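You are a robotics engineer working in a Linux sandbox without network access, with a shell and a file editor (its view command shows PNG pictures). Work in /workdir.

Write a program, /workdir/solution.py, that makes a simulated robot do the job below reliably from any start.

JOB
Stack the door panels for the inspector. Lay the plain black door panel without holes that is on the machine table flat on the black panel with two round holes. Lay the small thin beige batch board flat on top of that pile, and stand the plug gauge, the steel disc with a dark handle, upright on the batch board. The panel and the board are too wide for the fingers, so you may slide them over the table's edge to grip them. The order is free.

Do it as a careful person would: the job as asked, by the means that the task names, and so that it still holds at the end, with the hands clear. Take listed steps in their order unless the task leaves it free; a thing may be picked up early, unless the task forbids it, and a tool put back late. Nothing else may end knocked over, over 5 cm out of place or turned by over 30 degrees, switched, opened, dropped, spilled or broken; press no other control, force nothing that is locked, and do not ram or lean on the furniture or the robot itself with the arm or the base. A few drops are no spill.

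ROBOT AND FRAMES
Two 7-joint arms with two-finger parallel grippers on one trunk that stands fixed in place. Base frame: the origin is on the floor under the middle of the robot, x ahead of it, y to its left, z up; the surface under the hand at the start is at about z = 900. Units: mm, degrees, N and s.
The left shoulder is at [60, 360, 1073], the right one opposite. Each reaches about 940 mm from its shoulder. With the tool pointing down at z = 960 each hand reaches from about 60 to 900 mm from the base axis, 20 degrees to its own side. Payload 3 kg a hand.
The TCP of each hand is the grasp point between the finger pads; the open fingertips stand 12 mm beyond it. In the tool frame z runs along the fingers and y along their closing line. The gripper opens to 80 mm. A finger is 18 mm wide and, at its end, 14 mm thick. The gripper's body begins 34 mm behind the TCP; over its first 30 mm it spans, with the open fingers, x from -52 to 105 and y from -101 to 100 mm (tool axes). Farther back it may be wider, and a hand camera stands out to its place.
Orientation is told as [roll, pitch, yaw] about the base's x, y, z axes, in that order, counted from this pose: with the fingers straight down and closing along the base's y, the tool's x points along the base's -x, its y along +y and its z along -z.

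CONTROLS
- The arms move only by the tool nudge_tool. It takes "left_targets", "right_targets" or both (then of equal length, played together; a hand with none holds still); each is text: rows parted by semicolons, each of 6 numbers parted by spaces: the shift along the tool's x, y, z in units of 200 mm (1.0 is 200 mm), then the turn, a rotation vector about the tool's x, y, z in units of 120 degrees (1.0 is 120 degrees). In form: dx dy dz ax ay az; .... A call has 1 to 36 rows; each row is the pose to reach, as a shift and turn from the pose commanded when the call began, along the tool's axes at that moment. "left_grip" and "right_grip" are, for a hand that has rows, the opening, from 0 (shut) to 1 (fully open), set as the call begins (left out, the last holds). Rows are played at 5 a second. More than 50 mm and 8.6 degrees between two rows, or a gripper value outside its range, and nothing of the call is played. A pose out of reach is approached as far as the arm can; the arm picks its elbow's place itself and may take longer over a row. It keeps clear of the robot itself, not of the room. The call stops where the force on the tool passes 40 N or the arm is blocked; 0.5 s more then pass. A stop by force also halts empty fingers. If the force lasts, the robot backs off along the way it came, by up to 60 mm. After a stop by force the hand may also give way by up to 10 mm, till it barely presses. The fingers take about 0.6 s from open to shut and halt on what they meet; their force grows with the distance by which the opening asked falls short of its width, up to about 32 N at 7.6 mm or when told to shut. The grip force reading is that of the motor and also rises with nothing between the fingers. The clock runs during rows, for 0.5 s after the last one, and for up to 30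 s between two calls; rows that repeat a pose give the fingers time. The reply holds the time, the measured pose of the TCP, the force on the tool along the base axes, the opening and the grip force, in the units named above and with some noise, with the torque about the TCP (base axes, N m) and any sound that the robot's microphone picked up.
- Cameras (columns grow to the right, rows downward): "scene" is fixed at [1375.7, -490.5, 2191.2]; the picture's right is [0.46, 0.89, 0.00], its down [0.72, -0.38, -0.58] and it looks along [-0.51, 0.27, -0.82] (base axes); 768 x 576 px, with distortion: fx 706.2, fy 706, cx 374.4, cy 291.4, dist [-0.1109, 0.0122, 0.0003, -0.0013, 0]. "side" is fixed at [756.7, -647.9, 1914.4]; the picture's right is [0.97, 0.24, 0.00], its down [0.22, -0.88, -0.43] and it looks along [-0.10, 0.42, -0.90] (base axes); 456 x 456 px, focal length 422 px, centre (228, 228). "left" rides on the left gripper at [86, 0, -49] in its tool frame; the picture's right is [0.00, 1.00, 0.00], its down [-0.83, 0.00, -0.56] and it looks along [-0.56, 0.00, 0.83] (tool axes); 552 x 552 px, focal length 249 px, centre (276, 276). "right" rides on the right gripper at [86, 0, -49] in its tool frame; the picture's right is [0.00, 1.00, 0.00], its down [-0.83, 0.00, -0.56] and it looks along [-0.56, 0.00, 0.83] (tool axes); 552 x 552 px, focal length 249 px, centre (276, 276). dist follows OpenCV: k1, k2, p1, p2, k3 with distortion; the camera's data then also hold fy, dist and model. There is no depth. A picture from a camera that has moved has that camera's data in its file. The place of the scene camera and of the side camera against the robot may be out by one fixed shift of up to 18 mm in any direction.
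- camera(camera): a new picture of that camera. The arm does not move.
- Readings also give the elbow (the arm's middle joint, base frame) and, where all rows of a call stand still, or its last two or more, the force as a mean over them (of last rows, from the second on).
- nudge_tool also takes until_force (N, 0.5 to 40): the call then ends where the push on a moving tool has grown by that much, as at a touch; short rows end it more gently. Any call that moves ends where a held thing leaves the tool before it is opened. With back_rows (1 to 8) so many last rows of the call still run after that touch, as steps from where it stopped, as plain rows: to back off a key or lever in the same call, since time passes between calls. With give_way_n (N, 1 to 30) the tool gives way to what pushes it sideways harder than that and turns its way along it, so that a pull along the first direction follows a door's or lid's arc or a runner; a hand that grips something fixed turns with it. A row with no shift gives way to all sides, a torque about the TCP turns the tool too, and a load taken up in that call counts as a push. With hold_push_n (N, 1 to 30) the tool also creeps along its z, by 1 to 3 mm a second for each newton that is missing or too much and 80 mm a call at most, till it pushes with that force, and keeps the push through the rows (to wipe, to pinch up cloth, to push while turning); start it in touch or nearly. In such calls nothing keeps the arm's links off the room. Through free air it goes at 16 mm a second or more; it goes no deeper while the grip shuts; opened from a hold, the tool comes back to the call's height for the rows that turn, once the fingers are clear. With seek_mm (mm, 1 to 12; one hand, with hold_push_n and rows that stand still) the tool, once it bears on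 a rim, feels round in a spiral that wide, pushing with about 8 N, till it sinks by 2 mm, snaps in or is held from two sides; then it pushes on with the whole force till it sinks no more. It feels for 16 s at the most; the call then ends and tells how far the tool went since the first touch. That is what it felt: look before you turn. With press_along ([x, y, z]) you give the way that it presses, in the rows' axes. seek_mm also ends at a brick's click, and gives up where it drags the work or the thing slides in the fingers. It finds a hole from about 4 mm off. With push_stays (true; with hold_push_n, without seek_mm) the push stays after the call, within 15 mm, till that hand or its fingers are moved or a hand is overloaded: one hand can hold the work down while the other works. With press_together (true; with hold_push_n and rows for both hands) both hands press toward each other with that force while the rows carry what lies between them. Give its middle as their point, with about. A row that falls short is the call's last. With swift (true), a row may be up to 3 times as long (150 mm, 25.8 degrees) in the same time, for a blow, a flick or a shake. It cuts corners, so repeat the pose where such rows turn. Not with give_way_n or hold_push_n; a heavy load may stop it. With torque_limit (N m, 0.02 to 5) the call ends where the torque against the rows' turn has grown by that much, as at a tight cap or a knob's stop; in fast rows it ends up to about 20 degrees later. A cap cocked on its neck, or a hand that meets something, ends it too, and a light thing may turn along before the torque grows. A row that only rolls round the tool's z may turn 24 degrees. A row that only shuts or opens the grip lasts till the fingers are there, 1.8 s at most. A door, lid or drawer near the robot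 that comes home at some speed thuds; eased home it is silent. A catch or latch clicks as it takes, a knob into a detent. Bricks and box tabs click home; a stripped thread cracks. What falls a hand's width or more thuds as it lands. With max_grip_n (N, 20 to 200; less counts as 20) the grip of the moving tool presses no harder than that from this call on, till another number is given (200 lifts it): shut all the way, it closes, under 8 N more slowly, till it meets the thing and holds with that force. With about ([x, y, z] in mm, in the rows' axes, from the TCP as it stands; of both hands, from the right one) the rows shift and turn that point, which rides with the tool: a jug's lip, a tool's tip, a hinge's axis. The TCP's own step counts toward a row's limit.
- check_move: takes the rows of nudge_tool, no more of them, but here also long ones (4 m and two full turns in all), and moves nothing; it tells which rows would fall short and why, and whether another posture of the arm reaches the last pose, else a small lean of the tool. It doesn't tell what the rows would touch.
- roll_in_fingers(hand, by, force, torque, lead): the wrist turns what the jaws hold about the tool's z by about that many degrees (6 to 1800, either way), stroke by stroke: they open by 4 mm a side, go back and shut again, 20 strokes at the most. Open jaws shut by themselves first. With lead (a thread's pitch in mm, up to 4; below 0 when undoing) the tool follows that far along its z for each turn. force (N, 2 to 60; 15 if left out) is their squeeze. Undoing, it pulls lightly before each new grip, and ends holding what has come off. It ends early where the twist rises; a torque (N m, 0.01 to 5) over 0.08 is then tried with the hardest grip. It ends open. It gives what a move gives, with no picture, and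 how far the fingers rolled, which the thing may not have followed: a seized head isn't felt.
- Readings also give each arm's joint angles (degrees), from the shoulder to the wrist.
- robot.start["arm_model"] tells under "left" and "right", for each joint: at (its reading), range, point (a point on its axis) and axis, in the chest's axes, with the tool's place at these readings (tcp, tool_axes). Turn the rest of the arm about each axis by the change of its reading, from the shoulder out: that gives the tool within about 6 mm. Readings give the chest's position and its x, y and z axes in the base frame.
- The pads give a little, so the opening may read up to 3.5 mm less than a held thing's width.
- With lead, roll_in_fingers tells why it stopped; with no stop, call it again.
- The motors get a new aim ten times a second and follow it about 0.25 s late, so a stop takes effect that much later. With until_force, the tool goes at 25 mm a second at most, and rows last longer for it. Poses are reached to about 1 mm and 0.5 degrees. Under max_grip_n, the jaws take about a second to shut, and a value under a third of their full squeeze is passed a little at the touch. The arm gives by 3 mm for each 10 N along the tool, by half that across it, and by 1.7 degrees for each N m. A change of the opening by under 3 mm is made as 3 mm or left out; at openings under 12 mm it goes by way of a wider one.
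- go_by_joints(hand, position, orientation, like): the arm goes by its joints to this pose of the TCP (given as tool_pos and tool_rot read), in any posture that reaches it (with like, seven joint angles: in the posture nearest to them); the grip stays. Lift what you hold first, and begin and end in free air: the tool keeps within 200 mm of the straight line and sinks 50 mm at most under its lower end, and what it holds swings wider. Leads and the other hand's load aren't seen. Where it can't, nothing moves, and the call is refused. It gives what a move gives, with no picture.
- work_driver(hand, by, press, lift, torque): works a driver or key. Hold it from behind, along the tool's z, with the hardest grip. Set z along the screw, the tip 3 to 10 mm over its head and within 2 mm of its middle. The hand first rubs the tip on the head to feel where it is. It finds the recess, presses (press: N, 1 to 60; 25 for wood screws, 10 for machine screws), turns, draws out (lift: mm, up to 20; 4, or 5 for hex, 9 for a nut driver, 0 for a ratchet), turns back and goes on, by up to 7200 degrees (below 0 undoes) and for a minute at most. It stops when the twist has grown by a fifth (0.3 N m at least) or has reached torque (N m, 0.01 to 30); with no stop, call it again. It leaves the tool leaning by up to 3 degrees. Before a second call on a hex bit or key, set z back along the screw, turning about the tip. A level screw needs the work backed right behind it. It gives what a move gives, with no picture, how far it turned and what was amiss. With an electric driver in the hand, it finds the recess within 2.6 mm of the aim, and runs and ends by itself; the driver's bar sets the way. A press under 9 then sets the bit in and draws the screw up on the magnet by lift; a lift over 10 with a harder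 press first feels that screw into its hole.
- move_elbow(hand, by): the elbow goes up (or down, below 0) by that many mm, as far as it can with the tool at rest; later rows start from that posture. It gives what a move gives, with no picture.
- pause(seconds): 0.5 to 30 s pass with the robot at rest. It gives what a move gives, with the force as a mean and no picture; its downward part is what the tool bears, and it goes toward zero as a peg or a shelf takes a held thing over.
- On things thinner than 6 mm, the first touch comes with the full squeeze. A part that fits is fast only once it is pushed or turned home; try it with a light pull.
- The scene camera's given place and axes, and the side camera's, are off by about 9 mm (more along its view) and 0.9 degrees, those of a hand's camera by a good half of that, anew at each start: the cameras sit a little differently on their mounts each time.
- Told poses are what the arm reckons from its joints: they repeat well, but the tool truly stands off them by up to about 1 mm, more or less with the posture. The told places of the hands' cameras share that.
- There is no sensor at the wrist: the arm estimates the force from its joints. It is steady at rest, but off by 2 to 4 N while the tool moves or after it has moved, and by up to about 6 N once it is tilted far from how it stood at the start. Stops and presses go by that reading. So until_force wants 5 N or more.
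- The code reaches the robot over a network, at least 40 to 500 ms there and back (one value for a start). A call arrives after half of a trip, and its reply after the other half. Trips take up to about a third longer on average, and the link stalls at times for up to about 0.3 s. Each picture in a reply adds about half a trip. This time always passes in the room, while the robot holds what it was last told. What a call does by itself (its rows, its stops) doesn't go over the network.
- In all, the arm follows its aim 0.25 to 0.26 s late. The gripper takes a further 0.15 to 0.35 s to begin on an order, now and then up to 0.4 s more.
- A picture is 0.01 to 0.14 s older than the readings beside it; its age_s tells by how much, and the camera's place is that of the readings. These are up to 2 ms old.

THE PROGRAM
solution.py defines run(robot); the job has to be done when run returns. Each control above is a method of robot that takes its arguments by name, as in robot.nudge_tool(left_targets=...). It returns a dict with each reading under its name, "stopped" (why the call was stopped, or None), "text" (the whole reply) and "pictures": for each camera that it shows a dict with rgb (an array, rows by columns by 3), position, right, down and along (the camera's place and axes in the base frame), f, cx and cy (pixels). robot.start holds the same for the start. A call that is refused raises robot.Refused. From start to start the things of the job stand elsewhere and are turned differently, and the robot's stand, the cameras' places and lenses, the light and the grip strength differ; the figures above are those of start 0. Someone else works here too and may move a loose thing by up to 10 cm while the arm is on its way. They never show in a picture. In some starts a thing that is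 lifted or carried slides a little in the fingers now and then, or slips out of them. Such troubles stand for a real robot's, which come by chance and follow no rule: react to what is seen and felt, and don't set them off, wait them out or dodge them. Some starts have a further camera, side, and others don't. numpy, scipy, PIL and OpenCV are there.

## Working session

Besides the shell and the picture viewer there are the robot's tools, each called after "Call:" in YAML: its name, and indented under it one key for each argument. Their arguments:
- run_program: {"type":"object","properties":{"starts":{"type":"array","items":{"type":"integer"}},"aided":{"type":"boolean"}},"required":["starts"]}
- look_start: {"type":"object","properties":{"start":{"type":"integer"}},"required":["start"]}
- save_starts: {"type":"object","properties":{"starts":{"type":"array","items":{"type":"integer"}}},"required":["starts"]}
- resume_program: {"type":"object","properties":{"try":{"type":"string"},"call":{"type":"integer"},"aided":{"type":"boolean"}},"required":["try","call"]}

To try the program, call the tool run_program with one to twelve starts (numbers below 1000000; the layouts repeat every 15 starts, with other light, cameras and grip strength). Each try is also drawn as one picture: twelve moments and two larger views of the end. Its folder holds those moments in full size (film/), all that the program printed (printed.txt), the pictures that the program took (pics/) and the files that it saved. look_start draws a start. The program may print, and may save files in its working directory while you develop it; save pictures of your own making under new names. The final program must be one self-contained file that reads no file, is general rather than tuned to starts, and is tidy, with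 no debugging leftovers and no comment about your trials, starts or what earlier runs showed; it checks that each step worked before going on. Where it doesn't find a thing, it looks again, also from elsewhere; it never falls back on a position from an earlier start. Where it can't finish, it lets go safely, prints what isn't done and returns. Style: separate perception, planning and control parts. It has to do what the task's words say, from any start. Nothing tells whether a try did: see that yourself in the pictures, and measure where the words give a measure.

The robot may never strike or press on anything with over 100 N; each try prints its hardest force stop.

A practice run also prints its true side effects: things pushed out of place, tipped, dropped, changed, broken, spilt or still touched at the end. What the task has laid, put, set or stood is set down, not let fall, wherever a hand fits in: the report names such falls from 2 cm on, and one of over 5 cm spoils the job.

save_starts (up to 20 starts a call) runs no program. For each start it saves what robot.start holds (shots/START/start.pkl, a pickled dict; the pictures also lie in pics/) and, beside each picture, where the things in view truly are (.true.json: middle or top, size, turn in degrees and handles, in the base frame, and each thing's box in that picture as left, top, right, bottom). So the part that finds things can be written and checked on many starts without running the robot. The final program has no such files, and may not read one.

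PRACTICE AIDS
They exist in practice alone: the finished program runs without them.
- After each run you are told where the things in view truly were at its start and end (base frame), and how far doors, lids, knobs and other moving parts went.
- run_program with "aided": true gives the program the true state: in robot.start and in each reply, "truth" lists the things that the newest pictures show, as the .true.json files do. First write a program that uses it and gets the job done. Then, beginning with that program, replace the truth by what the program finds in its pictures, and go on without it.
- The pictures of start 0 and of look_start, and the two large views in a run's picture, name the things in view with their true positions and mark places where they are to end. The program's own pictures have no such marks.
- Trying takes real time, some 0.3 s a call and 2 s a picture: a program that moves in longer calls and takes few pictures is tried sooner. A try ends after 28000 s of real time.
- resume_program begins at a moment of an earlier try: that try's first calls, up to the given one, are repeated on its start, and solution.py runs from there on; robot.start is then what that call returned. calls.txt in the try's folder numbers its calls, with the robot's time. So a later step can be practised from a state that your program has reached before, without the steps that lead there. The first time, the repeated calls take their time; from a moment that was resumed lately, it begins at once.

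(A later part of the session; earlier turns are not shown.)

View /workdir/out/sheet.png

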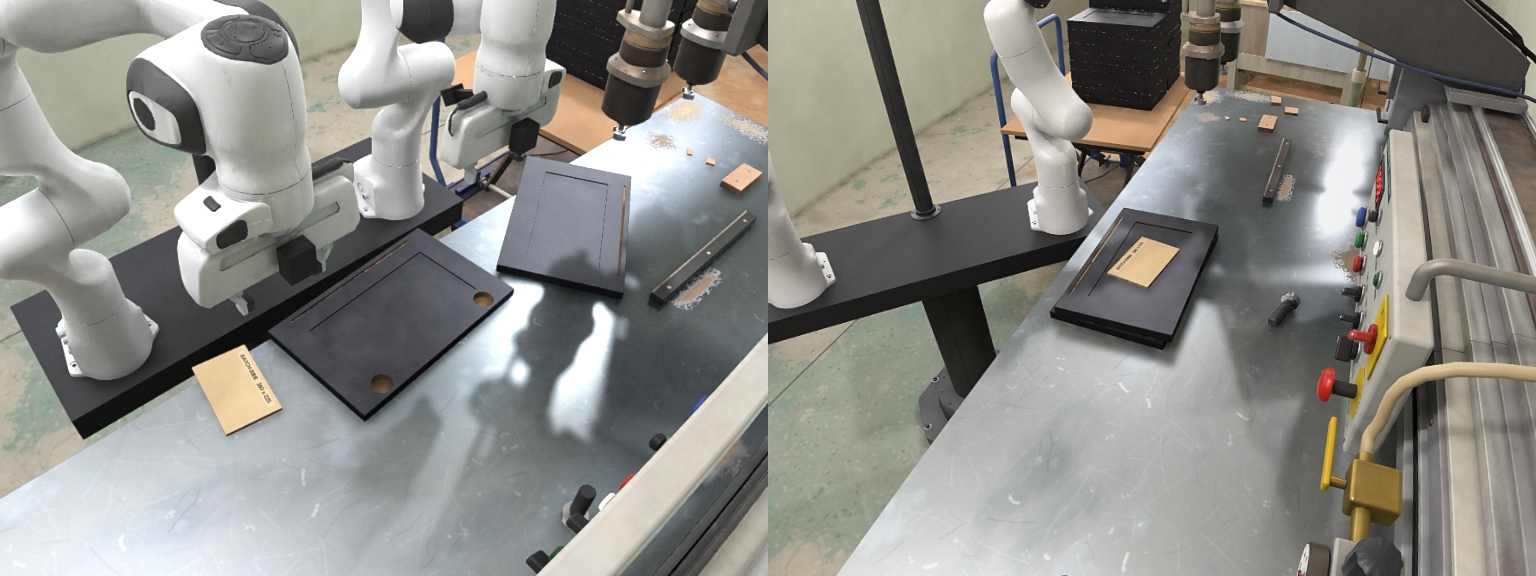

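```bash
cd /workdir && wc -l parts/*.py && ls runs 2>/dev/null | tail -20; ls
```

```text
    14 parts/00_head.py
   197 parts/10_geometry.py
   182 parts/20_robot_model.py
   106 parts/30_workplace.py
   100 parts/40_views.py
   116 parts/42_shapes.py
   189 parts/44_search.py
    79 parts/45_belief.py
   249 parts/46_sight.py
   184 parts/50_space.py
   245 parts/52_motion.py
   517 parts/54_skills.py
    50 parts/56_looks.py
   187 parts/70_control.py
   114 parts/72_handling.py
   322 parts/80_job.py
  2851 total
025_start9
026_start0
026_start13
027_start11
027_start13
027_start6
027_start8
028_start11
029_start103
029_start105
029_start106
029_start107
029_start108
029_start109
029_start110
029_start112
029_start114
029_start115
029_start117
029_start119
build.py
dev
out
parts
pics
runs
shots
solution.py
start0
```

```bash
cd /workdir && cat parts/00_head.py parts/10_geometry.py parts/30_workplace.py
```

```text
"""Stack two door panels, a batch board and a plug gauge on a boring machine's table."""

import copy
import itertools
import math
from contextlib import contextmanager
from dataclasses import dataclass, field, replace
from functools import cached_property, partial

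import cv2
import numpy as np
from scipy import linalg, ndimage, optimize, spatial
from scipy.sparse import csgraph, csr_matrix
from scipy.spatial.transform import Rotation
# ======================================================================================
# Geometry
# ======================================================================================

AHEAD, LEFT, UP = np.eye(3)
TOOL_DOWN = np.diag([-1.0, 1.0, -1.0])


def unit(v):
    v = np.asarray(v, float)
    return v / np.linalg.norm(v, axis=-1, keepdims=True)


def wrap(angle, period=360.0):
    """The angle brought into -period/2 .. period/2."""
    return (angle + period / 2) % period - period / 2


def heading_vector(heading):
    return np.array([math.cos(math.radians(heading)), math.sin(math.radians(heading)), 0.0])


def heading_of(v):
    return math.degrees(math.atan2(v[1], v[0]))


def dot(a, b):
    return (a * b).sum(-1)


def leading(flags):
    """How many of the flags are true before the first that is not."""
    return len(flags) if np.all(flags) else int(np.argmin(flags))


def cross_matrix(v):
    return np.array([[0, -v[2], v[1]], [v[2], 0, -v[0]], [-v[1], v[0], 0]])


def turn_about(axis, degrees):
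    """The rotation about a unit axis by one angle, or one for each of many."""
    cross, angle = cross_matrix(axis), np.radians(degrees)[..., None, None]
    return np.eye(3) + np.sin(angle) * cross + (1 - np.cos(angle)) * (cross @ cross)


def frame(position=(0, 0, 0), axes=None):
    """A pose as a 4 x 4 matrix."""
    pose = np.eye(4)
    pose[:3, 3] = position
    if axes is not None:
        pose[:3, :3] = axes
    return pose


def frames(positions, axes):
    poses = np.tile(np.eye(4), (len(positions), 1, 1))
    poses[:, :3, 3], poses[:, :3, :3] = positions, axes
    return poses


def flat_frame(x, y, z, yaw):
    return frame((x, y, z), turn_about(UP, yaw))


def place_of(pose):
    """The x, y and yaw of a pose."""
    return np.array([*pose[:2, 3], heading_of(pose[:3, 1]) - 90])


def place_frames(places, height=0.0):
    return frames(places * (1, 1, 0) + height * UP, turn_about(UP, places[:, 2]))


def rest_of(pose):
    """The height and tilt of a pose."""
    return inverse(place_frames(place_of(pose)[None])[0]) @ pose


def moved_to(pose, place):
    """The pose with the same height and tilt at another place."""
    return place_frames(place[None])[0] @ rest_of(pose)


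def is_upright(pose):
    return pose[2, 2] > 0.7


def inverse(pose):
    return frame(-pose[:3, :3].T @ pose[:3, 3], pose[:3, :3].T)


def apply(pose, points):
    return np.asarray(points, float) @ pose[:3, :3].T + pose[:3, 3]


def shifted(pose, by):
    """The pose moved by a vector of the base frame."""
    return frame(pose[:3, 3] + by, pose[:3, :3])


def backed_off(pose, distance):
    """The tool pose drawn back along the fingers."""
    return shifted(pose, -distance * pose[:3, 2])


def pose_gap(a, b):
    """Distance in mm and angle in degrees between two poses."""
    cosine = (np.trace(a[:3, :3].T @ b[:3, :3]) - 1) / 2
    return np.linalg.norm(a[:3, 3] - b[:3, 3]), math.degrees(math.acos(min(1.0, max(-1.0, cosine))))


def nearest_pose(poses, pose):
    """The number of the one among the poses that is most like this one."""
    return int(np.argmin([sum(pose_gap(pose, other)) for other in poses]))


def interpolate(start, poses, step=40.0, turn=7.0):
    """Straight ways from start through the poses, cut into short steps (start left out)."""
    steps = []
    for end in poses:
        distance, angle = pose_gap(start, end)
        count = max(1, math.ceil(max(distance / step, angle / turn) - 1e-6))
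        shares = np.arange(1, count + 1)[:, None] / count
        twist = Rotation.from_matrix(start[:3, :3].T @ end[:3, :3]).as_rotvec()
        steps.append(frames(start[:3, 3] + shares * (end[:3, 3] - start[:3, 3]),
                            start[:3, :3] @ Rotation.from_rotvec(shares * twist).as_matrix()))
        start = end
    return np.concatenate(steps)


def subdivide(corners, steps):
    """Straight ways through rows of numbers, cut so that no number changes by more than its step."""
    corners = np.asarray(corners, float)
    parts = [corners[:1]]
    for start, end in itertools.pairwise(corners):
        count = max(1, math.ceil(np.max(np.abs(end - start) / steps)))
        parts.append(np.linspace(start, end, count + 1)[1:])
    return np.concatenate(parts)


def tool_axes(heading, pitch, roll):
    """Axes of a tool that points along a heading, pitched below the level.

    With roll 0 the fingers close level and the hand camera is on the underside; with roll
    90 or -90 one finger is above the other.
    """
    ahead = heading_vector(heading)
    z = ahead * math.cos(math.radians(pitch)) - UP * math.sin(math.radians(pitch))
    y = turn_about(z, roll) @ heading_vector(heading + 90)
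    return np.column_stack([cross_matrix(y) @ z, y, z])


@dataclass(frozen=True)
class Block:
    """A box given by the pose of its middle and its size."""
    pose: np.ndarray
    size: tuple

    @staticmethod
    def spanning(pose, x, y, z):
        """The box that spans these ranges along the axes of a pose."""
        low, high = np.array([x, y, z], float).T
        return Block(pose @ frame((low + high) / 2), tuple(high - low))

    @property
    def middle(self):
        return self.pose[:3, 3]

    @property
    def yaw(self):
        return heading_of(self.pose[:3, 0])

    @property
    def top(self):
        return self.middle[2] + self.size[2] / 2

    def grown(self, by):
        return Block(self.pose, tuple(np.add(self.size, 2 * by)))

    def outline(self, grow=0.0):
        """The corners of the top face, counter-clockwise."""
        x, y, z = np.array(self.size) / 2 + [grow, grow, 0]
        return apply(self.pose, [(x, y, z), (-x, y, z), (-x, -y, z), (x, -y, z)])

    def covers(self, point, margin=0.0):
        """Whether a point lies over or under the box, at least margin inside its outline."""
        local = apply(inverse(self.pose), point)
        return np.all(np.abs(local[..., :2]) <= np.array(self.size[:2]) / 2 - margin, axis=-1)

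    def gap_to(self, other):
        """A lower bound of the level distance between two flat boxes (below 0: they overlap)."""
        gaps = []
        for a, b in ((self, other), (other, self)):
            corners = apply(inverse(a.pose), b.outline())[:, :2]
            half = np.array(a.size[:2]) / 2
            gaps += [*(corners.min(0) - half), *(-half - corners.max(0))]
        return max(gaps)
# ======================================================================================
# Model of the workplace and the things
# ======================================================================================

PANEL_SIZE = (360.0, 225.0, 18.0)
PANEL_RECESS = 2.4          # the field inside a panel's frame lies this much lower
PANEL_FIELD = (260.0, 125.0, PANEL_RECESS)
FRAME_WIDTH = (PANEL_SIZE[1] - PANEL_FIELD[1]) / 2
BOARD_SIZE = (140.0, 90.0, 6.0)
GAUGE_SIZE = (35.0, 35.0, 77.0)
SIZES = {"bored": PANEL_SIZE, "plain": PANEL_SIZE, "board": BOARD_SIZE, "gauge": GAUGE_SIZE}   # from the bottom up
SUPPORTS = {upper: lower for lower, upper in itertools.pairwise(SIZES)}
TABLE_HEIGHT = 900.0

# The machine frame has its origin on the table's front edge, in front of the nearer boring
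# head; x points into the table, y along the edge and z up from the table top.
# Parts: ranges of x, y and z, and a radius by which the part is rounded out.
MACHINE_PARTS = {
    "table": ((-4, 1100), (-2100, 655), (-900, 0), 1),
    "cupboard handles": ((-45, 0), (-1000, 0), (-900, -260), 10),
    "fence": ((343, 373), (-113, 252), (0, 22), 6),
    "offcuts": ((150, 400), (297, 640), (0, 22), 4),
    "hinge tray": ((258, 560), (-1290, -1083), (0, 70), 10),
    "near bit": ((144, 144), (0, 0), (207, 260), 30),
    "far bit": ((144, 144), (244, 244), (207, 260), 30),
    "near head": ((144, 144), (0, 0), (252, 1000), 57),
    "far head": ((144, 144), (244, 244), (252, 1000), 57),
    "depth stops": ((80, 150), (-25, 270), (385, 1000), 12),
    "head carriers": ((180, 340), (-95, 340), (430, 1000), 15),
    "carrier arms": ((340, 1100), (-70, 315), (310, 1000), 15),
    "control box": ((560, 700), (-885, -355), (131, 340), 6),
    "buttons": ((547, 560), (-585, -394), (167, 300), 7),
    "switches": ((534, 560), (-870, -612), (163, 300), 10),
    "stop button": ((515, 560), (-860, -797), (160, 222), 10),
    "air valve": ((515, 700), (-1220, -890), (130, 300), 12),
    "gantry": ((650, 1100), (-2100, 655), (0, 330), 10),
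    "trolley": ((-1000, -130), (425, 1500), (-900, -172), 20),
    "trolley load": ((-620, -235), (745, 1500), (-180, 400), 20),
}


@dataclass(frozen=True)
class Layout:
    """Where the machine and the four things of the job are; None for what is not known."""
    machine: np.ndarray = None
    bored: Block = None
    plain: Block = None
    board: Block = None
    gauge: Block = None
    doubt: float = 0.0          # by how much all of this may be off

    def without(self, *names):
        return replace(self, **dict.fromkeys(names))

    def things(self):
        return {name: getattr(self, name) for name in SIZES if getattr(self, name) is not None}

    def below(self, name):
        """The things that come before this one in the pile, wherever they are."""
        return list(self.without(*list(SIZES)[list(SIZES).index(name):]).things().values())

    def above(self, name):
        return list(self.without(*list(SIZES)[:list(SIZES).index(name) + 1]).things().values())

    def is_covered(self, name):
        """Whether a thing of the same size lies on this one."""
        thing = getattr(self, name)
        return thing is not None and any(upper.size == thing.size and thing.covers(upper.middle, -40)
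                                         and upper.top > thing.top + 5 for upper in self.above(name))

    @property
    def table_height(self):
        return self.machine[2, 3]

    @property
    def inward(self):
        """The heading that leads from the table's edge straight into the table."""
        return heading_of(self.machine[:3, 0])

    def depth_of(self, points):
        """How far points lie inside the table's front edge."""
        return apply(inverse(self.machine), points)[..., 0]

    def part(self, name):
        return Block.spanning(self.machine, *MACHINE_PARTS[name][:3])

    def floor_under(self, name, points):
        """The height at which a thing would find support at these points."""
        heights = np.full(len(points), self.table_height)
        for thing in self.below(name):
            in_field = (thing.size == PANEL_SIZE) & Block(thing.pose, PANEL_FIELD).covers(points)
            tops = thing.top - PANEL_RECESS * in_field - (points - thing.middle)[:, :2] @ thing.pose[:2, 2]
            heights = np.where(thing.covers(points * (1, 1, 0) + thing.top * UP, 4), np.maximum(heights, tops), heights)
        return heights

    def resting_pose(self, name, place, lying=False):
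        """The pose in which a thing comes to rest at a place (x, y and yaw)."""
        size, level = np.array(SIZES[name]), flat_frame(*place[:2], 0, place[2])
        if name == "gauge":
            floor = self.floor_under(name, level[None, :3, 3])[0]
            return level @ (frame((0, 0, floor + 14), turn_about(LEFT, 96)) if lying else frame((0, 0, floor + size[2] / 2)))
        grid = np.array(list(itertools.product(*np.linspace(-size / 2, size / 2, 21).T[:2], [0])))
        slope_x, slope_y, height = optimize.linprog(UP, -(grid + UP), -self.floor_under(name, apply(level, grid)),
                                                    bounds=(None, None)).x
        axes = turn_about(LEFT, -math.degrees(math.atan(slope_x))) @ turn_about(AHEAD, math.degrees(math.atan(slope_y)))
        return level @ frame((0, 0, height + size[2] / 2), axes)
```

```bash
cd /workdir && cat parts/54_skills.py
```

```text
# ======================================================================================
# Planning: sliding, gripping and laying flat things
# ======================================================================================

HOVER = 24.0                # fingers begin and end a slide this far over the thing


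@dataclass(frozen=True)
class FlatKind:
    """How a panel or a board is handled."""
    size: tuple
    field: tuple            # length, width and depth of its sunken field
    grip_yaw: float         # the fingers point this far off its long axis
    depth: float            # the gripped edge lies this far behind the TCP
    push: float             # the palm pushes it this far, to be sure of that depth
    release_tilt: float     # the least tilt at which the shut hand clears what it is laid on
    shortfalls: tuple       # by how much its far edge may be landed short of its place, the best first
    turn_cost: float        # of each degree by which it is laid askew
    press_places: tuple     # where it may be pressed, from its middle

    def top_at(self, point):
        """The height over its middle of what a fingertip meets at this point; None near an edge or a step."""
        place = np.abs(point[:2])
        beyond_field = (place - np.array(self.field[:2]) / 2).max()
        if (np.array(self.size[:2]) / 2 - place).min() < 14 or (self.field[2] and abs(beyond_field) < 13):
            return None
        return self.size[2] / 2 - self.field[2] * (beyond_field < 0)


FLAT_KINDS = {
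    "plain": FlatKind(PANEL_SIZE, PANEL_FIELD, 90, PALM, 4, 26, (17, 42), 1.0,
                      tuple(itertools.product((0, -35, 35, -70, 70, -105, 105, -155, 155), (0, -35, 35, -85, 85)))),
    "board": FlatKind(BOARD_SIZE, (0, 0, 0), 0, 12, 0, 36, (12, 40, -18), 0.2,
                      tuple(itertools.product((0, -15, 15, -35, 35), (0, -20, 20)))),
}


def placed(thing, place):
    """The thing lying flat at a place (x, y, yaw), at the same height."""
    return Block(flat_frame(place[0], place[1], thing.middle[2], place[2]), thing.size)


def rim_balls(size):
    balls = ball_grid(size, 20.0)
    return balls[(np.abs(balls[:, :2]) + balls[:, 3:] > np.array(size[:2]) / 2 - 1).any(1)]


def pinches(kind):
    """An upright hand has a panel's frame between its fingers, one of them in the sunken field."""
    x, y = (np.array(kind.size[:2]) + kind.field[:2]) / 4
    rims = [((along, y), 0) for along in (0, -50, 50, -100, 100)] + [((x, along), 90) for along in (0, -35, 35)]
    for (place, heading), side, flip in itertools.product(rims, (1, -1), (0, 180)):
        axes = tool_axes(heading + flip, 90, 0)
        middle = np.array([*place, 0]) * side
        inner = middle - axes[:, 1] * np.sign(middle @ axes[:, 1]) * (FULL_OPENING + FINGER_THICKNESS) / 2
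        yield frame(middle + (kind.top_at(inner) + FINGERTIP) * UP, axes), middle, inner, 0.0


def presses(kind):
    """Both fingertips of an upright hand press on the thing."""
    for place, heading in itertools.product(kind.press_places, range(0, 360, 30)):
        axes, middle = tool_axes(heading, 90, 0), np.array([*place, 0])
        tops = {kind.top_at(middle + side * axes[:, 1] * (PRESS.opening + FINGER_THICKNESS) / 2) for side in (1, -1)}
        if len(tops) == 1 and None not in tops:
            yield frame(middle + (tops.pop() + FINGERTIP) * UP, axes), middle, middle, np.linalg.norm(place) / 3


def leans(kind):
    """A slanting hand presses on the thing with the lowest corner of one fingertip."""
    corners = np.array([(x, y * (FULL_OPENING / 2 + FINGER_THICKNESS), FINGERTIP) for x in (-9, 9) for y in (-1, 1)])
    for heading, (pitch, roll), side in itertools.product(range(0, 360, 30), ((40, 165), (58, 155), (68, 90)), (1, -1)):
        axes = tool_axes(heading, pitch, roll * side)
        tip = min(corners @ axes.T, key=lambda corner: corner[2]) + 1.5 * UP
        for point in np.column_stack([kind.press_places, np.zeros(len(kind.press_places))]):
            if (top := kind.top_at(point)) is not None:
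                yield frame(point + top * UP - tip, axes), point, point, np.linalg.norm(point) / 10 + (90 - pitch) / 5


@dataclass(frozen=True)
class Manner:
    """A way to put the hand on a flat thing in order to slide it."""
    touches: object         # gives tool poses in the thing's frame, where they draw it and press it, and their costs
    opening: float
    turns: bool             # whether it can turn the thing as well
    longest_lever: float    # it bears the torque of the thing's friction at so many mm
    sink: float             # the hand is sent this far below the top that it presses on


PINCH = Manner(pinches, FULL_OPENING, True, 330, 0.0)
PRESS = Manner(presses, 66.0, True, 95, 5.5)
LEAN = Manner(leans, FULL_OPENING, False, 40, 6.0)


class Slide:
    """Plans how a flat thing is slid over the table or over its support."""

    STEP = np.array([20.0, 20.0, 5.0])
    TURN_COST = 1.5         # a degree counts as so many mm

    def __init__(self, layout, name, support=None):
        self.layout, self.name, self.kind, self.support = layout, name, FLAT_KINDS[name], support
        self.thing = getattr(layout, name)
        under = ("table",) if support is None else ("table", "bored", support)
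        self.around = Obstacles.of(layout, under + (name,), gauge_margin=26)
        self.rim = rim_balls(self.thing.size)
        self.start = place_of(self.thing.pose)

    def poses(self, places):
        return place_frames(places) @ rest_of(self.thing.pose)

    def inside(self, points):
        """How far points are inside the part of what the thing lies on where it cannot tip off."""
        if self.support is None:
            return self.layout.depth_of(points) - 21
        support = getattr(self.layout, self.support)
        return (np.array(support.size[:2]) / 2 - 25 - np.abs(apply(inverse(support.pose), points)[:, :2])).min(1)

    def gaps(self, places):
        """How far the thing keeps from other things, and its middle inside what it lies on."""
        poses = self.poses(places)
        return np.array([self.around.clearance_of(self.rim, poses) - 14, self.inside(poses[:, :3, 3])])

    def _is_free(self, places):
        return (self.gaps(places) >= np.minimum(self.gaps(self.start[None]), 0) - 1).all(0)

    @cached_property
    def _lattice(self):
        """A lattice of places round the start, with the cost of getting to each and the place before it."""
        depth = int(self.layout.depth_of(self.thing.middle) // self.STEP[0])
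        shape, first = (max(depth, 12) + 8, 57, 36), (max(depth, 0) + 1, 28, 0)
        cells = np.indices(shape).reshape(3, -1).T
        places = self.start + ((cells - first) * self.STEP) @ self.layout.machine[:3, :3].T
        free = self._is_free(places)
        numbers, links = np.arange(len(cells)).reshape(shape), []
        for move in np.array(list(itertools.product((-1, 0, 1), repeat=3))):
            ends = np.roll(numbers, -move, (0, 1, 2)).ravel()
            usable = free & free[ends] & (cells[ends, :2] == cells[:, :2] + move[:2]).all(1) & move.any()
            cost = math.hypot(*move[:2]) * self.STEP[0] + abs(move[2]) * self.STEP[2] * self.TURN_COST
            links.append((np.full(usable.sum(), cost), numbers.ravel()[usable], ends[usable]))
        costs, starts, ends = map(np.concatenate, zip(*links))
        return places, *csgraph.dijkstra(csr_matrix((costs, (starts, ends)), (len(cells),) * 2),
                                         indices=numbers[first], return_predecessors=True)

    def _nearest_node(self, goal):
        """The node of the lattice from which a goal place is best reached, and the cost of all the way."""
        places, costs, _ = self._lattice
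        distances = np.linalg.norm(places[:, :2] - goal[:2], axis=1)
        costs = np.where((distances < 1.5 * self.STEP[0]) & (np.abs(wrap(places[:, 2] - goal[2], 180)) < 2.6),
                         costs + 1.2 * distances, np.inf)
        return costs.argmin(), costs.min()

    def cost(self, goal):
        return self._nearest_node(goal)[1] if self._is_free(goal[None])[0] else np.inf

    def way(self, goal):
        """The way to a goal place in short steps, as rows of x, y and yaw; None if there is none."""
        (places, _, before), (node, cost) = self._lattice, self._nearest_node(goal)
        if cost == np.inf:
            return None
        corners = [goal]
        while node >= 0:
            corners.append(places[node])
            node = before[node]
        corners = np.array(corners[::-1])
        corners[:, 2] = np.unwrap(corners[:, 2], period=180)
        kept = [0]
        while kept[-1] < len(corners) - 1:
            kept.append(next(later for later in range(len(corners) - 1, kept[-1], -1) if later == kept[-1] + 1
                             or self._is_free(subdivide(corners[[kept[-1], later]], self.STEP)).all()))
        return subdivide(corners[kept], self.STEP)

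    def sidesteps(self, goal):
        """Short straight ways in all directions, for when no hand can begin the way to the goal."""
        ends = [self.start + 90 * heading_vector(heading) for heading in range(0, 360, 45)]
        ways = [subdivide([self.start, end], self.STEP) for end in ends]
        ways = [way[:leading(self._is_free(way))] for way in ways]
        return sorted((way for way in ways if len(way) > 2), key=lambda way: np.linalg.norm(way[-1, :2] - goal[:2]))

    def strokes(self, space, places):
        """Fits that slide the thing along the way, or along as much of it as the arm can, the best first."""
        headings = unit(np.diff(places[:, :2], axis=0) + 1e-9)
        shifting = places[:1 + leading(headings @ headings[0] > 0.9)] * (1, 1, 0) + (0, 0, places[0, 2])
        shifting = shifting[:leading(self._is_free(shifting))]
        fits = self._strokes(space, PINCH if self.kind.field[2] else PRESS, places, places)
        if len(shifting) > 1 and np.linalg.norm(shifting[-1] - shifting[0]) > 8:
            fits += self._strokes(space, LEAN, shifting, places)
        return sorted(fits, key=lambda fit: fit.cost)

    def _shares_left(self, places, way):
        """How much of a way is still to go at each of the places, which are taken for its first ones."""
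        lengths = np.concatenate([[0], np.cumsum(np.linalg.norm(np.diff(way[:, :2], axis=0), axis=1))])
        left = lengths[-1] - lengths[:len(places)] + self.TURN_COST * np.abs(way[-1, 2] - places[:, 2])
        return np.where(left < 4, 0.0, left / max(left[0], 1))

    def _strokes(self, space, manner, places, way, most=60):
        poses, clear = self.poses(places), space.without(self.name)
        holds, drawn, pressed, costs = map(np.array, zip(*manner.touches(self.kind)))
        drawn, pressed = ball_middles(poses, drawn), ball_middles(poses, pressed)
        corners = ball_middles(poses, apply(inverse(self.thing.pose), self.thing.outline()))
        drags = unit(np.diff(corners, axis=0) + 1e-9) / 4
        levers = np.abs(np.cross(corners[1:], drags).sum(1)[:, None] - np.cross(drawn[1:], drags.sum(1)[:, None]))[..., 2].T
        behind = np.maximum(0, (poses[0, :3, 3] - drawn[0]) @ drags[0].sum(0))
        inside = self.inside(pressed.reshape(-1, 3)).reshape(len(places), -1).T >= -6
        usable = (levers[:, 0] <= manner.longest_lever) & inside[:, 0] & (manner.turns | (behind <= 40))
        holds, levers, inside = holds[usable], levers[usable], inside[usable]
        if not len(holds):
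            return []
        costs = (costs + behind / 8)[usable] + levers.mean(1) / 3
        touching = poses @ holds[:, None]
        hovering = frame(HOVER * UP) @ touching
        gaps = np.min([
            clear.room.clearance_of(np.concatenate([HAND_BALLS, WRIST_BALLS]), hovering.reshape(-1, 4, 4)),
            self.around.clearance_of(hand_balls(manner.opening), touching.reshape(-1, 4, 4))], axis=0)
        gaps = np.minimum.accumulate(gaps.reshape(len(holds), -1), axis=1)
        free = gaps >= 7
        free[:, 1:] &= (levers <= manner.longest_lever) & (inside[:, 1:] | (manner is PINCH))
        left = self._shares_left(places, way)
        costs = costs[:, None] + (left > 0) * (250 - 200 * np.sqrt(np.maximum(0, 1 - left)))
        costs[~np.logical_and.accumulate(free, axis=1) | (np.arange(len(places)) == 0)] = np.inf
        hopes = (costs + tightness(gaps)).min(1)
        chosen = np.argsort(hopes)[:np.isfinite(hopes).sum()]
        chosen = np.concatenate([chosen[:most], chosen[most::max(1, len(chosen) // most)]])
        source, postures = starting_postures(clear, hovering[chosen, 0], 4)
        paths, clearances = clear.follow(postures, np.concatenate([hovering[:, :1], touching], axis=1)[chosen[source]])
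        fits = []
        for hold, path, clearance in zip(chosen[source], paths, np.minimum(clearances[:, 1:], gaps[chosen[source]])):
            last = np.argmin(costs[hold] + tightness(clearance))
            if np.isfinite(costs[hold, last]) and clearance[last] >= 6:
                course = Course({"hover": [hovering[hold, 0]], "touch": [touching[hold, 0]],
                                 "slide": list(touching[hold, 1:last + 1]), "leave": [hovering[hold, last]]},
                                costs[hold, last], manner.opening, manner)
                fits.append(Fit(space.hand, course, path[:last + 2], clearance[last]))
        if not fits:
            return []
        _, lifted = clear.follow(np.array([fit.postures[-1] for fit in fits]),
                                 np.array([fit.course.legs["leave"] for fit in fits]))
        return [replace(fit, clearance=min(fit.clearance, gap)) for fit, (gap,) in zip(fits, lifted) if gap >= 3]


@dataclass(frozen=True)
class EdgeGrip:
    """How a flat thing sits in fingers that came level at the middle of one of its edges.

    A bed is a flat frame under the thing's middle whose x points along the fingers.
    """
    kind: FlatKind
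    roll: float
    tilt: float             # at which it is carried

    @property
    def length(self):
        return self.kind.size[0 if self.kind.grip_yaw == 0 else 1]

    @property
    def thickness(self):
        return self.kind.size[2]

    def _axes(self, bed, pitch):
        axes = tool_axes(heading_of(bed[:3, 0]), pitch, self.roll)
        return axes, axes[:, 1] * np.sign(self.roll), axes[:, 2]

    def holding(self, bed, tilt):
        """The shut hand's pose when the thing is tilted about its far lower edge."""
        axes, above, ahead = self._axes(bed, tilt)
        return frame(apply(bed, (self.length / 2, 0, 0)) - (self.length - self.kind.depth) * ahead
                     + self.thickness / 2 * above, axes)

    def bearing(self, bed, rise, pitch, insertion):
        """The open hand's pose when the near edge rests on the lower finger, so far from its tip."""
        axes, above, ahead = self._axes(bed, pitch)
        edge = apply(bed, (self.length / 2 - math.sqrt(self.length ** 2 - rise ** 2), 0, rise))
        return frame(edge + FULL_OPENING / 2 * above + (insertion - FINGERTIP) * ahead, axes)

    def load(self, sag):
        """The held thing, both straight and sagging by so many degrees."""
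        width = self.kind.size[1 if self.kind.grip_yaw == 0 else 0]
        balls = ball_grid((width, self.thickness, self.length), 45.0) + (0, 0, self.length / 2 - self.kind.depth, 0)
        sagging = moved_balls(frame(axes=turn_about((1, 0, 0), sag * np.sign(self.roll))), balls)
        return Load(np.concatenate([balls, sagging[balls[:, 2] > 0]]), 0, tool_axes(0, 58, self.roll)[2], 40.0)

    def headroom(self, sag):
        """By how much the thing is lifted so that its far edge is well clear, even if it sags."""
        sines = np.sin(np.radians([self.tilt, min(90.0, self.tilt + sag)]))
        return 40 + (self.length - self.kind.depth) * (sines[1] - sines[0])

    def pick(self, bed, sag):
        """Reaches in at an overhanging edge, tilts the thing on its far edge and lifts it."""
        bed = bed @ frame((self.kind.push, 0, 0))
        level = self.holding(bed, 0)
        tilting = [self.holding(bed, tilt) for tilt in subdivide([0, self.tilt], 7.0)[1:]]
        return Course({"ready": [backed_off(level, self.kind.depth + FINGERTIP + 22)], "reach": [level],
                       "tilt": tilting, "lift": [shifted(tilting[-1], self.headroom(sag) * UP)]})

    def lay(self, bed, sag, last_pitch=54.0):
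        """Sets the far edge down, lowers the near one on the open hand's finger and draws that out."""
        low = self.kind.release_tilt
        lowering = [self.holding(bed, tilt) for tilt in subdivide([self.tilt, low], 7.0)]
        drop = math.asin((FULL_OPENING - self.thickness) / 2 / self.length)
        opened = (self.length * math.sin(math.radians(low) - drop), low, self.kind.depth + FINGERTIP - 2)
        sine, cosine = math.sin(math.radians(last_pitch)), math.cos(math.radians(last_pitch))
        last = (3 + 14 * cosine + 14 * sine, last_pitch, 14)
        halfway = (np.array(opened) + last) / 2 + (0, (last_pitch - low) / 4, 0)
        easing = [self.bearing(bed, *state) for state in subdivide([opened, halfway, last], (15, 7, 15))[1:]]
        drawn = shifted(easing[-1], -38 * bed[:3, 0])
        return Course({"above": [shifted(lowering[0], self.headroom(sag) * UP)], "land": lowering, "ease": easing,
                       "draw": [drawn], "leave": [shifted(drawn, 45 * UP - 8 * bed[:3, 0])]},
                      outcome=bed @ flat_frame(last[2], 0, self.thickness / 2, self.kind.grip_yaw))


def bed_of(thing, heading):
    return flat_frame(*thing.middle[:2], thing.middle[2] - thing.size[2] / 2, heading)


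@dataclass
class Transfer:
    """How one hand takes a thing up and puts it down; a way to carry it between the two is known."""
    grip: object
    pick: Fit
    way: np.ndarray
    put: Fit


# Ever more lenient searches for a way to carry: added cost, fits tried, clearance wanted, rounds.
CARRY_TRIALS = ((0, 6, 20, 4), (20, 16, 15, 8), (50, 30, 10, 20), (130, 60, 10, 30), (200, 60, 5, 30))


def spread_out(fits, leeway, count):
    """Up to so many of the sorted fits that cost at most leeway more than the best."""
    good = [fit for fit in fits if fit.cost <= fits[0].cost + leeway]
    return good[::math.ceil(len(good) / count)]


def plan_transfer(choices, random):
    """The best transfer that has a way to carry the thing, or None.

    Each choice is a cost, a grip, the space of an arm that holds the thing so, and the fits that
    pick it and put it down.
    """
    trials = []
    for (cost, grip, space, picks, puts), (penalty, count, wanted, rounds) in itertools.product(choices, CARRY_TRIALS):
        if picks and puts:
            some = [spread_out(fits, 6 + penalty, count) for fits in (picks, puts)]
            trials.append((cost + picks[0].cost + puts[0].cost + penalty, grip, space, *some, wanted, rounds))
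    for _, grip, space, picks, puts, wanted, rounds in sorted(trials, key=lambda trial: trial[0]):
        found = Router(space, [fit.postures[-1] for fit in picks], [fit.postures[0] for fit in puts],
                       wanted, random).find(rounds)
        if found:
            return Transfer(grip, picks[found[1]], found[0], puts[found[2]])
    return None


class TransferPlanner:
    """Plans how a thing gets onto its support."""

    def __init__(self, spaces, name, random, whim):
        """spaces gives the room of each arm, and whim a random cost for each choice."""
        self.spaces, self.name, self.random, self.whim = spaces, name, random, whim
        self.thing = getattr(self.layout, name)

    @property
    def layout(self):
        return next(iter(self.spaces.values())).layout

    @property
    def support(self):
        return getattr(self.layout, SUPPORTS[self.name])

    def in_spaces(self, spaces):
        """This planner for a layout that has changed since."""
        planner = copy.copy(self)
        planner.spaces = spaces
        return planner

    def _plan(self, picks_of):
        choices = []
        for hand, grip in itertools.product(self.spaces, self.grips):
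            picks = picks_of(hand, grip)
            choices.append((self.whim(), grip, self.loaded(hand, grip), picks, self.puts(hand, grip) if picks else []))
        return plan_transfer(choices, self.random)


class FlatTransfer(TransferPlanner):
    """Plans how a flat thing gets from the table's edge onto its support."""

    def __init__(self, spaces, name, sag, random, whim):
        super().__init__(spaces, name, random, whim)
        self.kind, self.sag = FLAT_KINDS[name], sag
        self.grips = [EdgeGrip(self.kind, roll, tilt) for tilt in (50, self.kind.release_tilt + 4) for roll in (90, -90)]

    def loaded(self, hand, grip):
        return self.spaces[hand].without(self.name).holding(grip.load(self.sag))

    def puts(self, hand, grip):
        """The fits that lay the thing on its support, the best first."""
        space = self.loaded(hand, grip)
        return fit_courses(space, [course for course in self._lay_courses(grip) if self._is_free(space, course, "ease")])

    def _lay_courses(self, grip):
        recess = PANEL_RECESS if self.name == "board" else 0.0
        askews = (0, -10, 10, -22, 22, -35, 35, -50, 50, -70, 70, 90)
        for side, askew, short in itertools.product((0, 180), askews, self.kind.shortfalls):
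            heading = self.support.yaw + self.kind.grip_yaw + side + askew
            bed = flat_frame(*self.support.middle[:2], self.support.top - recess, heading) @ frame((-short, 0, 0))
            course = grip.lay(bed, self.sag)
            course.cost = (abs(short - self.kind.shortfalls[0]) + (50 - grip.tilt) / 2
                           + self.kind.turn_cost * (abs(askew) + 12 * (askew != 0)))
            yield course

    @staticmethod
    def _is_free(space, course, let_go_in=None):
        """Whether the hand is free all along the course, and the load while it is held."""
        held = itertools.takewhile(lambda name: name != let_go_in, course.legs)
        poses = np.array([pose for name in held for pose in course.legs[name] if name != "ready"])
        standing = Obstacles.of(space.layout, ("table", "bored", "plain", "board"))
        return space.hand_clearance(course.steps).min() >= 0.5 and standing.clearance_of(space.load.balls, poses).min() >= 6

    def picks(self, hand, grip, places):
        """The fits that take the thing up from these places, each given with its cost."""
        space = self.loaded(hand, grip)
        courses = []
        for place, cost in places:
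            heading = self.layout.inward + wrap(place[2] + self.kind.grip_yaw - self.layout.inward, 180)
            course = grip.pick(bed_of(placed(self.thing, place), heading), self.sag)
            course.place, course.cost = place, cost
            if self._is_free(space, course):
                courses.append(course)
        return fit_courses(space, courses)

    def edge_places(self, slide):
        """Places with their costs to which the thing can be slid and where it overhangs enough for a finger."""
        reach = self.grips[0].length / 2 - self.kind.depth - self.kind.push - FINGERTIP
        along = apply(inverse(self.layout.machine), self.thing.middle)[1]
        places = []
        for slant, shift in itertools.product((0, -15, 15, -30, 30, -42, 42), range(-450, 451, 45)):
            inside = reach * math.cos(math.radians(slant)) - 9 * abs(math.sin(math.radians(slant))) - 15
            place = np.array([*apply(self.layout.machine, (inside, along + shift, 0))[:2],
                              self.layout.inward + slant + self.kind.grip_yaw])
            places.append((place, slide.cost(place) / 8 + slant ** 2 / 60))
        return [(place, cost) for place, cost in places if cost < np.inf]

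    def plan(self, places=None):
        """The best transfer from where the thing lies, or from one of these places with their costs; or None."""
        return self._plan(partial(self.picks, places=[(place_of(self.thing.pose), 0.0)] if places is None else places))


# ======================================================================================
# Planning: the gauge
# ======================================================================================

@dataclass(frozen=True)
class HandleGrip:
    """How the gauge sits in fingers that close level across its handle."""
    pitch: float            # of the fingers when the gauge is upright
    roll: float
    short: float = 0.0      # the TCP stops this far before the handle's axis,
    below_top: float = 22.0  # and so far under its top
    thickness = 20.0

    @property
    def hold(self):
        """The tool's pose in the frame of the gauge's middle."""
        height = GAUGE_SIZE[2] / 2 - self.below_top
        return backed_off(frame((0, 0, height), tool_axes(0, self.pitch, self.roll)), self.short)

    def load(self, most_lean):
        balls = moved_balls(inverse(self.hold), ball_grid(GAUGE_SIZE, 15.0))
        return Load(balls, 1, self.hold[2, :3], most_lean)

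    def pick(self, gauge_pose):
        grasp = gauge_pose @ self.hold
        raised = shifted(grasp, 6 * UP)
        return Course({"ready": [backed_off(grasp, 58)], "reach": [grasp], "lift": [raised, backed_off(raised, 35)]},
                      (90 - self.pitch) / 4)

    def put(self, foot, heading):
        outcome = flat_frame(*(foot + GAUGE_SIZE[2] / 2 * UP), heading)
        standing = outcome @ self.hold
        return Course({"above": [shifted(standing, 35 * UP)], "land": [standing], "leave": [backed_off(standing, 62)]},
                      outcome=outcome)


class GaugeTransfer(TransferPlanner):
    """Plans how the gauge, standing or lying, gets upright onto the board."""

    HEADINGS = range(0, 360, 20)

    def __init__(self, spaces, random, whim):
        super().__init__(spaces, "gauge", random, whim)
        if is_upright(self.thing.pose):
            self.grips = [HandleGrip(*numbers) for numbers in (
                (90, 0), (70, 0), (56, 0), (48, 0), (68, 180), (45, 180), (20, 180), (10, 180, 3, 20), (4, 180, 3, 15))]
            self.poses = [flat_frame(*self.thing.middle, heading) for heading in self.HEADINGS]
        else:
            self.grips = [HandleGrip(pitch, 180, 6.0) for pitch in (20, 12)]
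            axis = self.thing.pose[:3, 2]
            level = unit(np.cross(UP, axis))
            self.poses = [frame(self.thing.middle, np.column_stack([np.cross(level, axis), level, axis]))]

    def loaded(self, hand, grip):
        return self.spaces[hand].without("gauge").holding(grip.load(35.0 if is_upright(self.thing.pose) else 125.0))

    @staticmethod
    def _fit(space, courses, least):
        gaps = [space.hand_clearance(course.steps).min() for course in courses]
        return fit_courses(space, [replace(course, cost=course.cost + max(0.0, AMPLE - gap))
                                   for course, gap in zip(courses, gaps) if gap >= least], most=5)

    def picks(self, hand, grip):
        return self._fit(self.loaded(hand, grip), [grip.pick(pose) for pose in self.poses],
                         3 if is_upright(self.thing.pose) else 0)

    def puts(self, hand, grip):
        foot = np.array([*self.support.middle[:2], self.support.top])
        return self._fit(self.loaded(hand, grip), [grip.put(foot, heading) for heading in self.HEADINGS], 8)

    def plan(self):
        return self._plan(self.picks)
```

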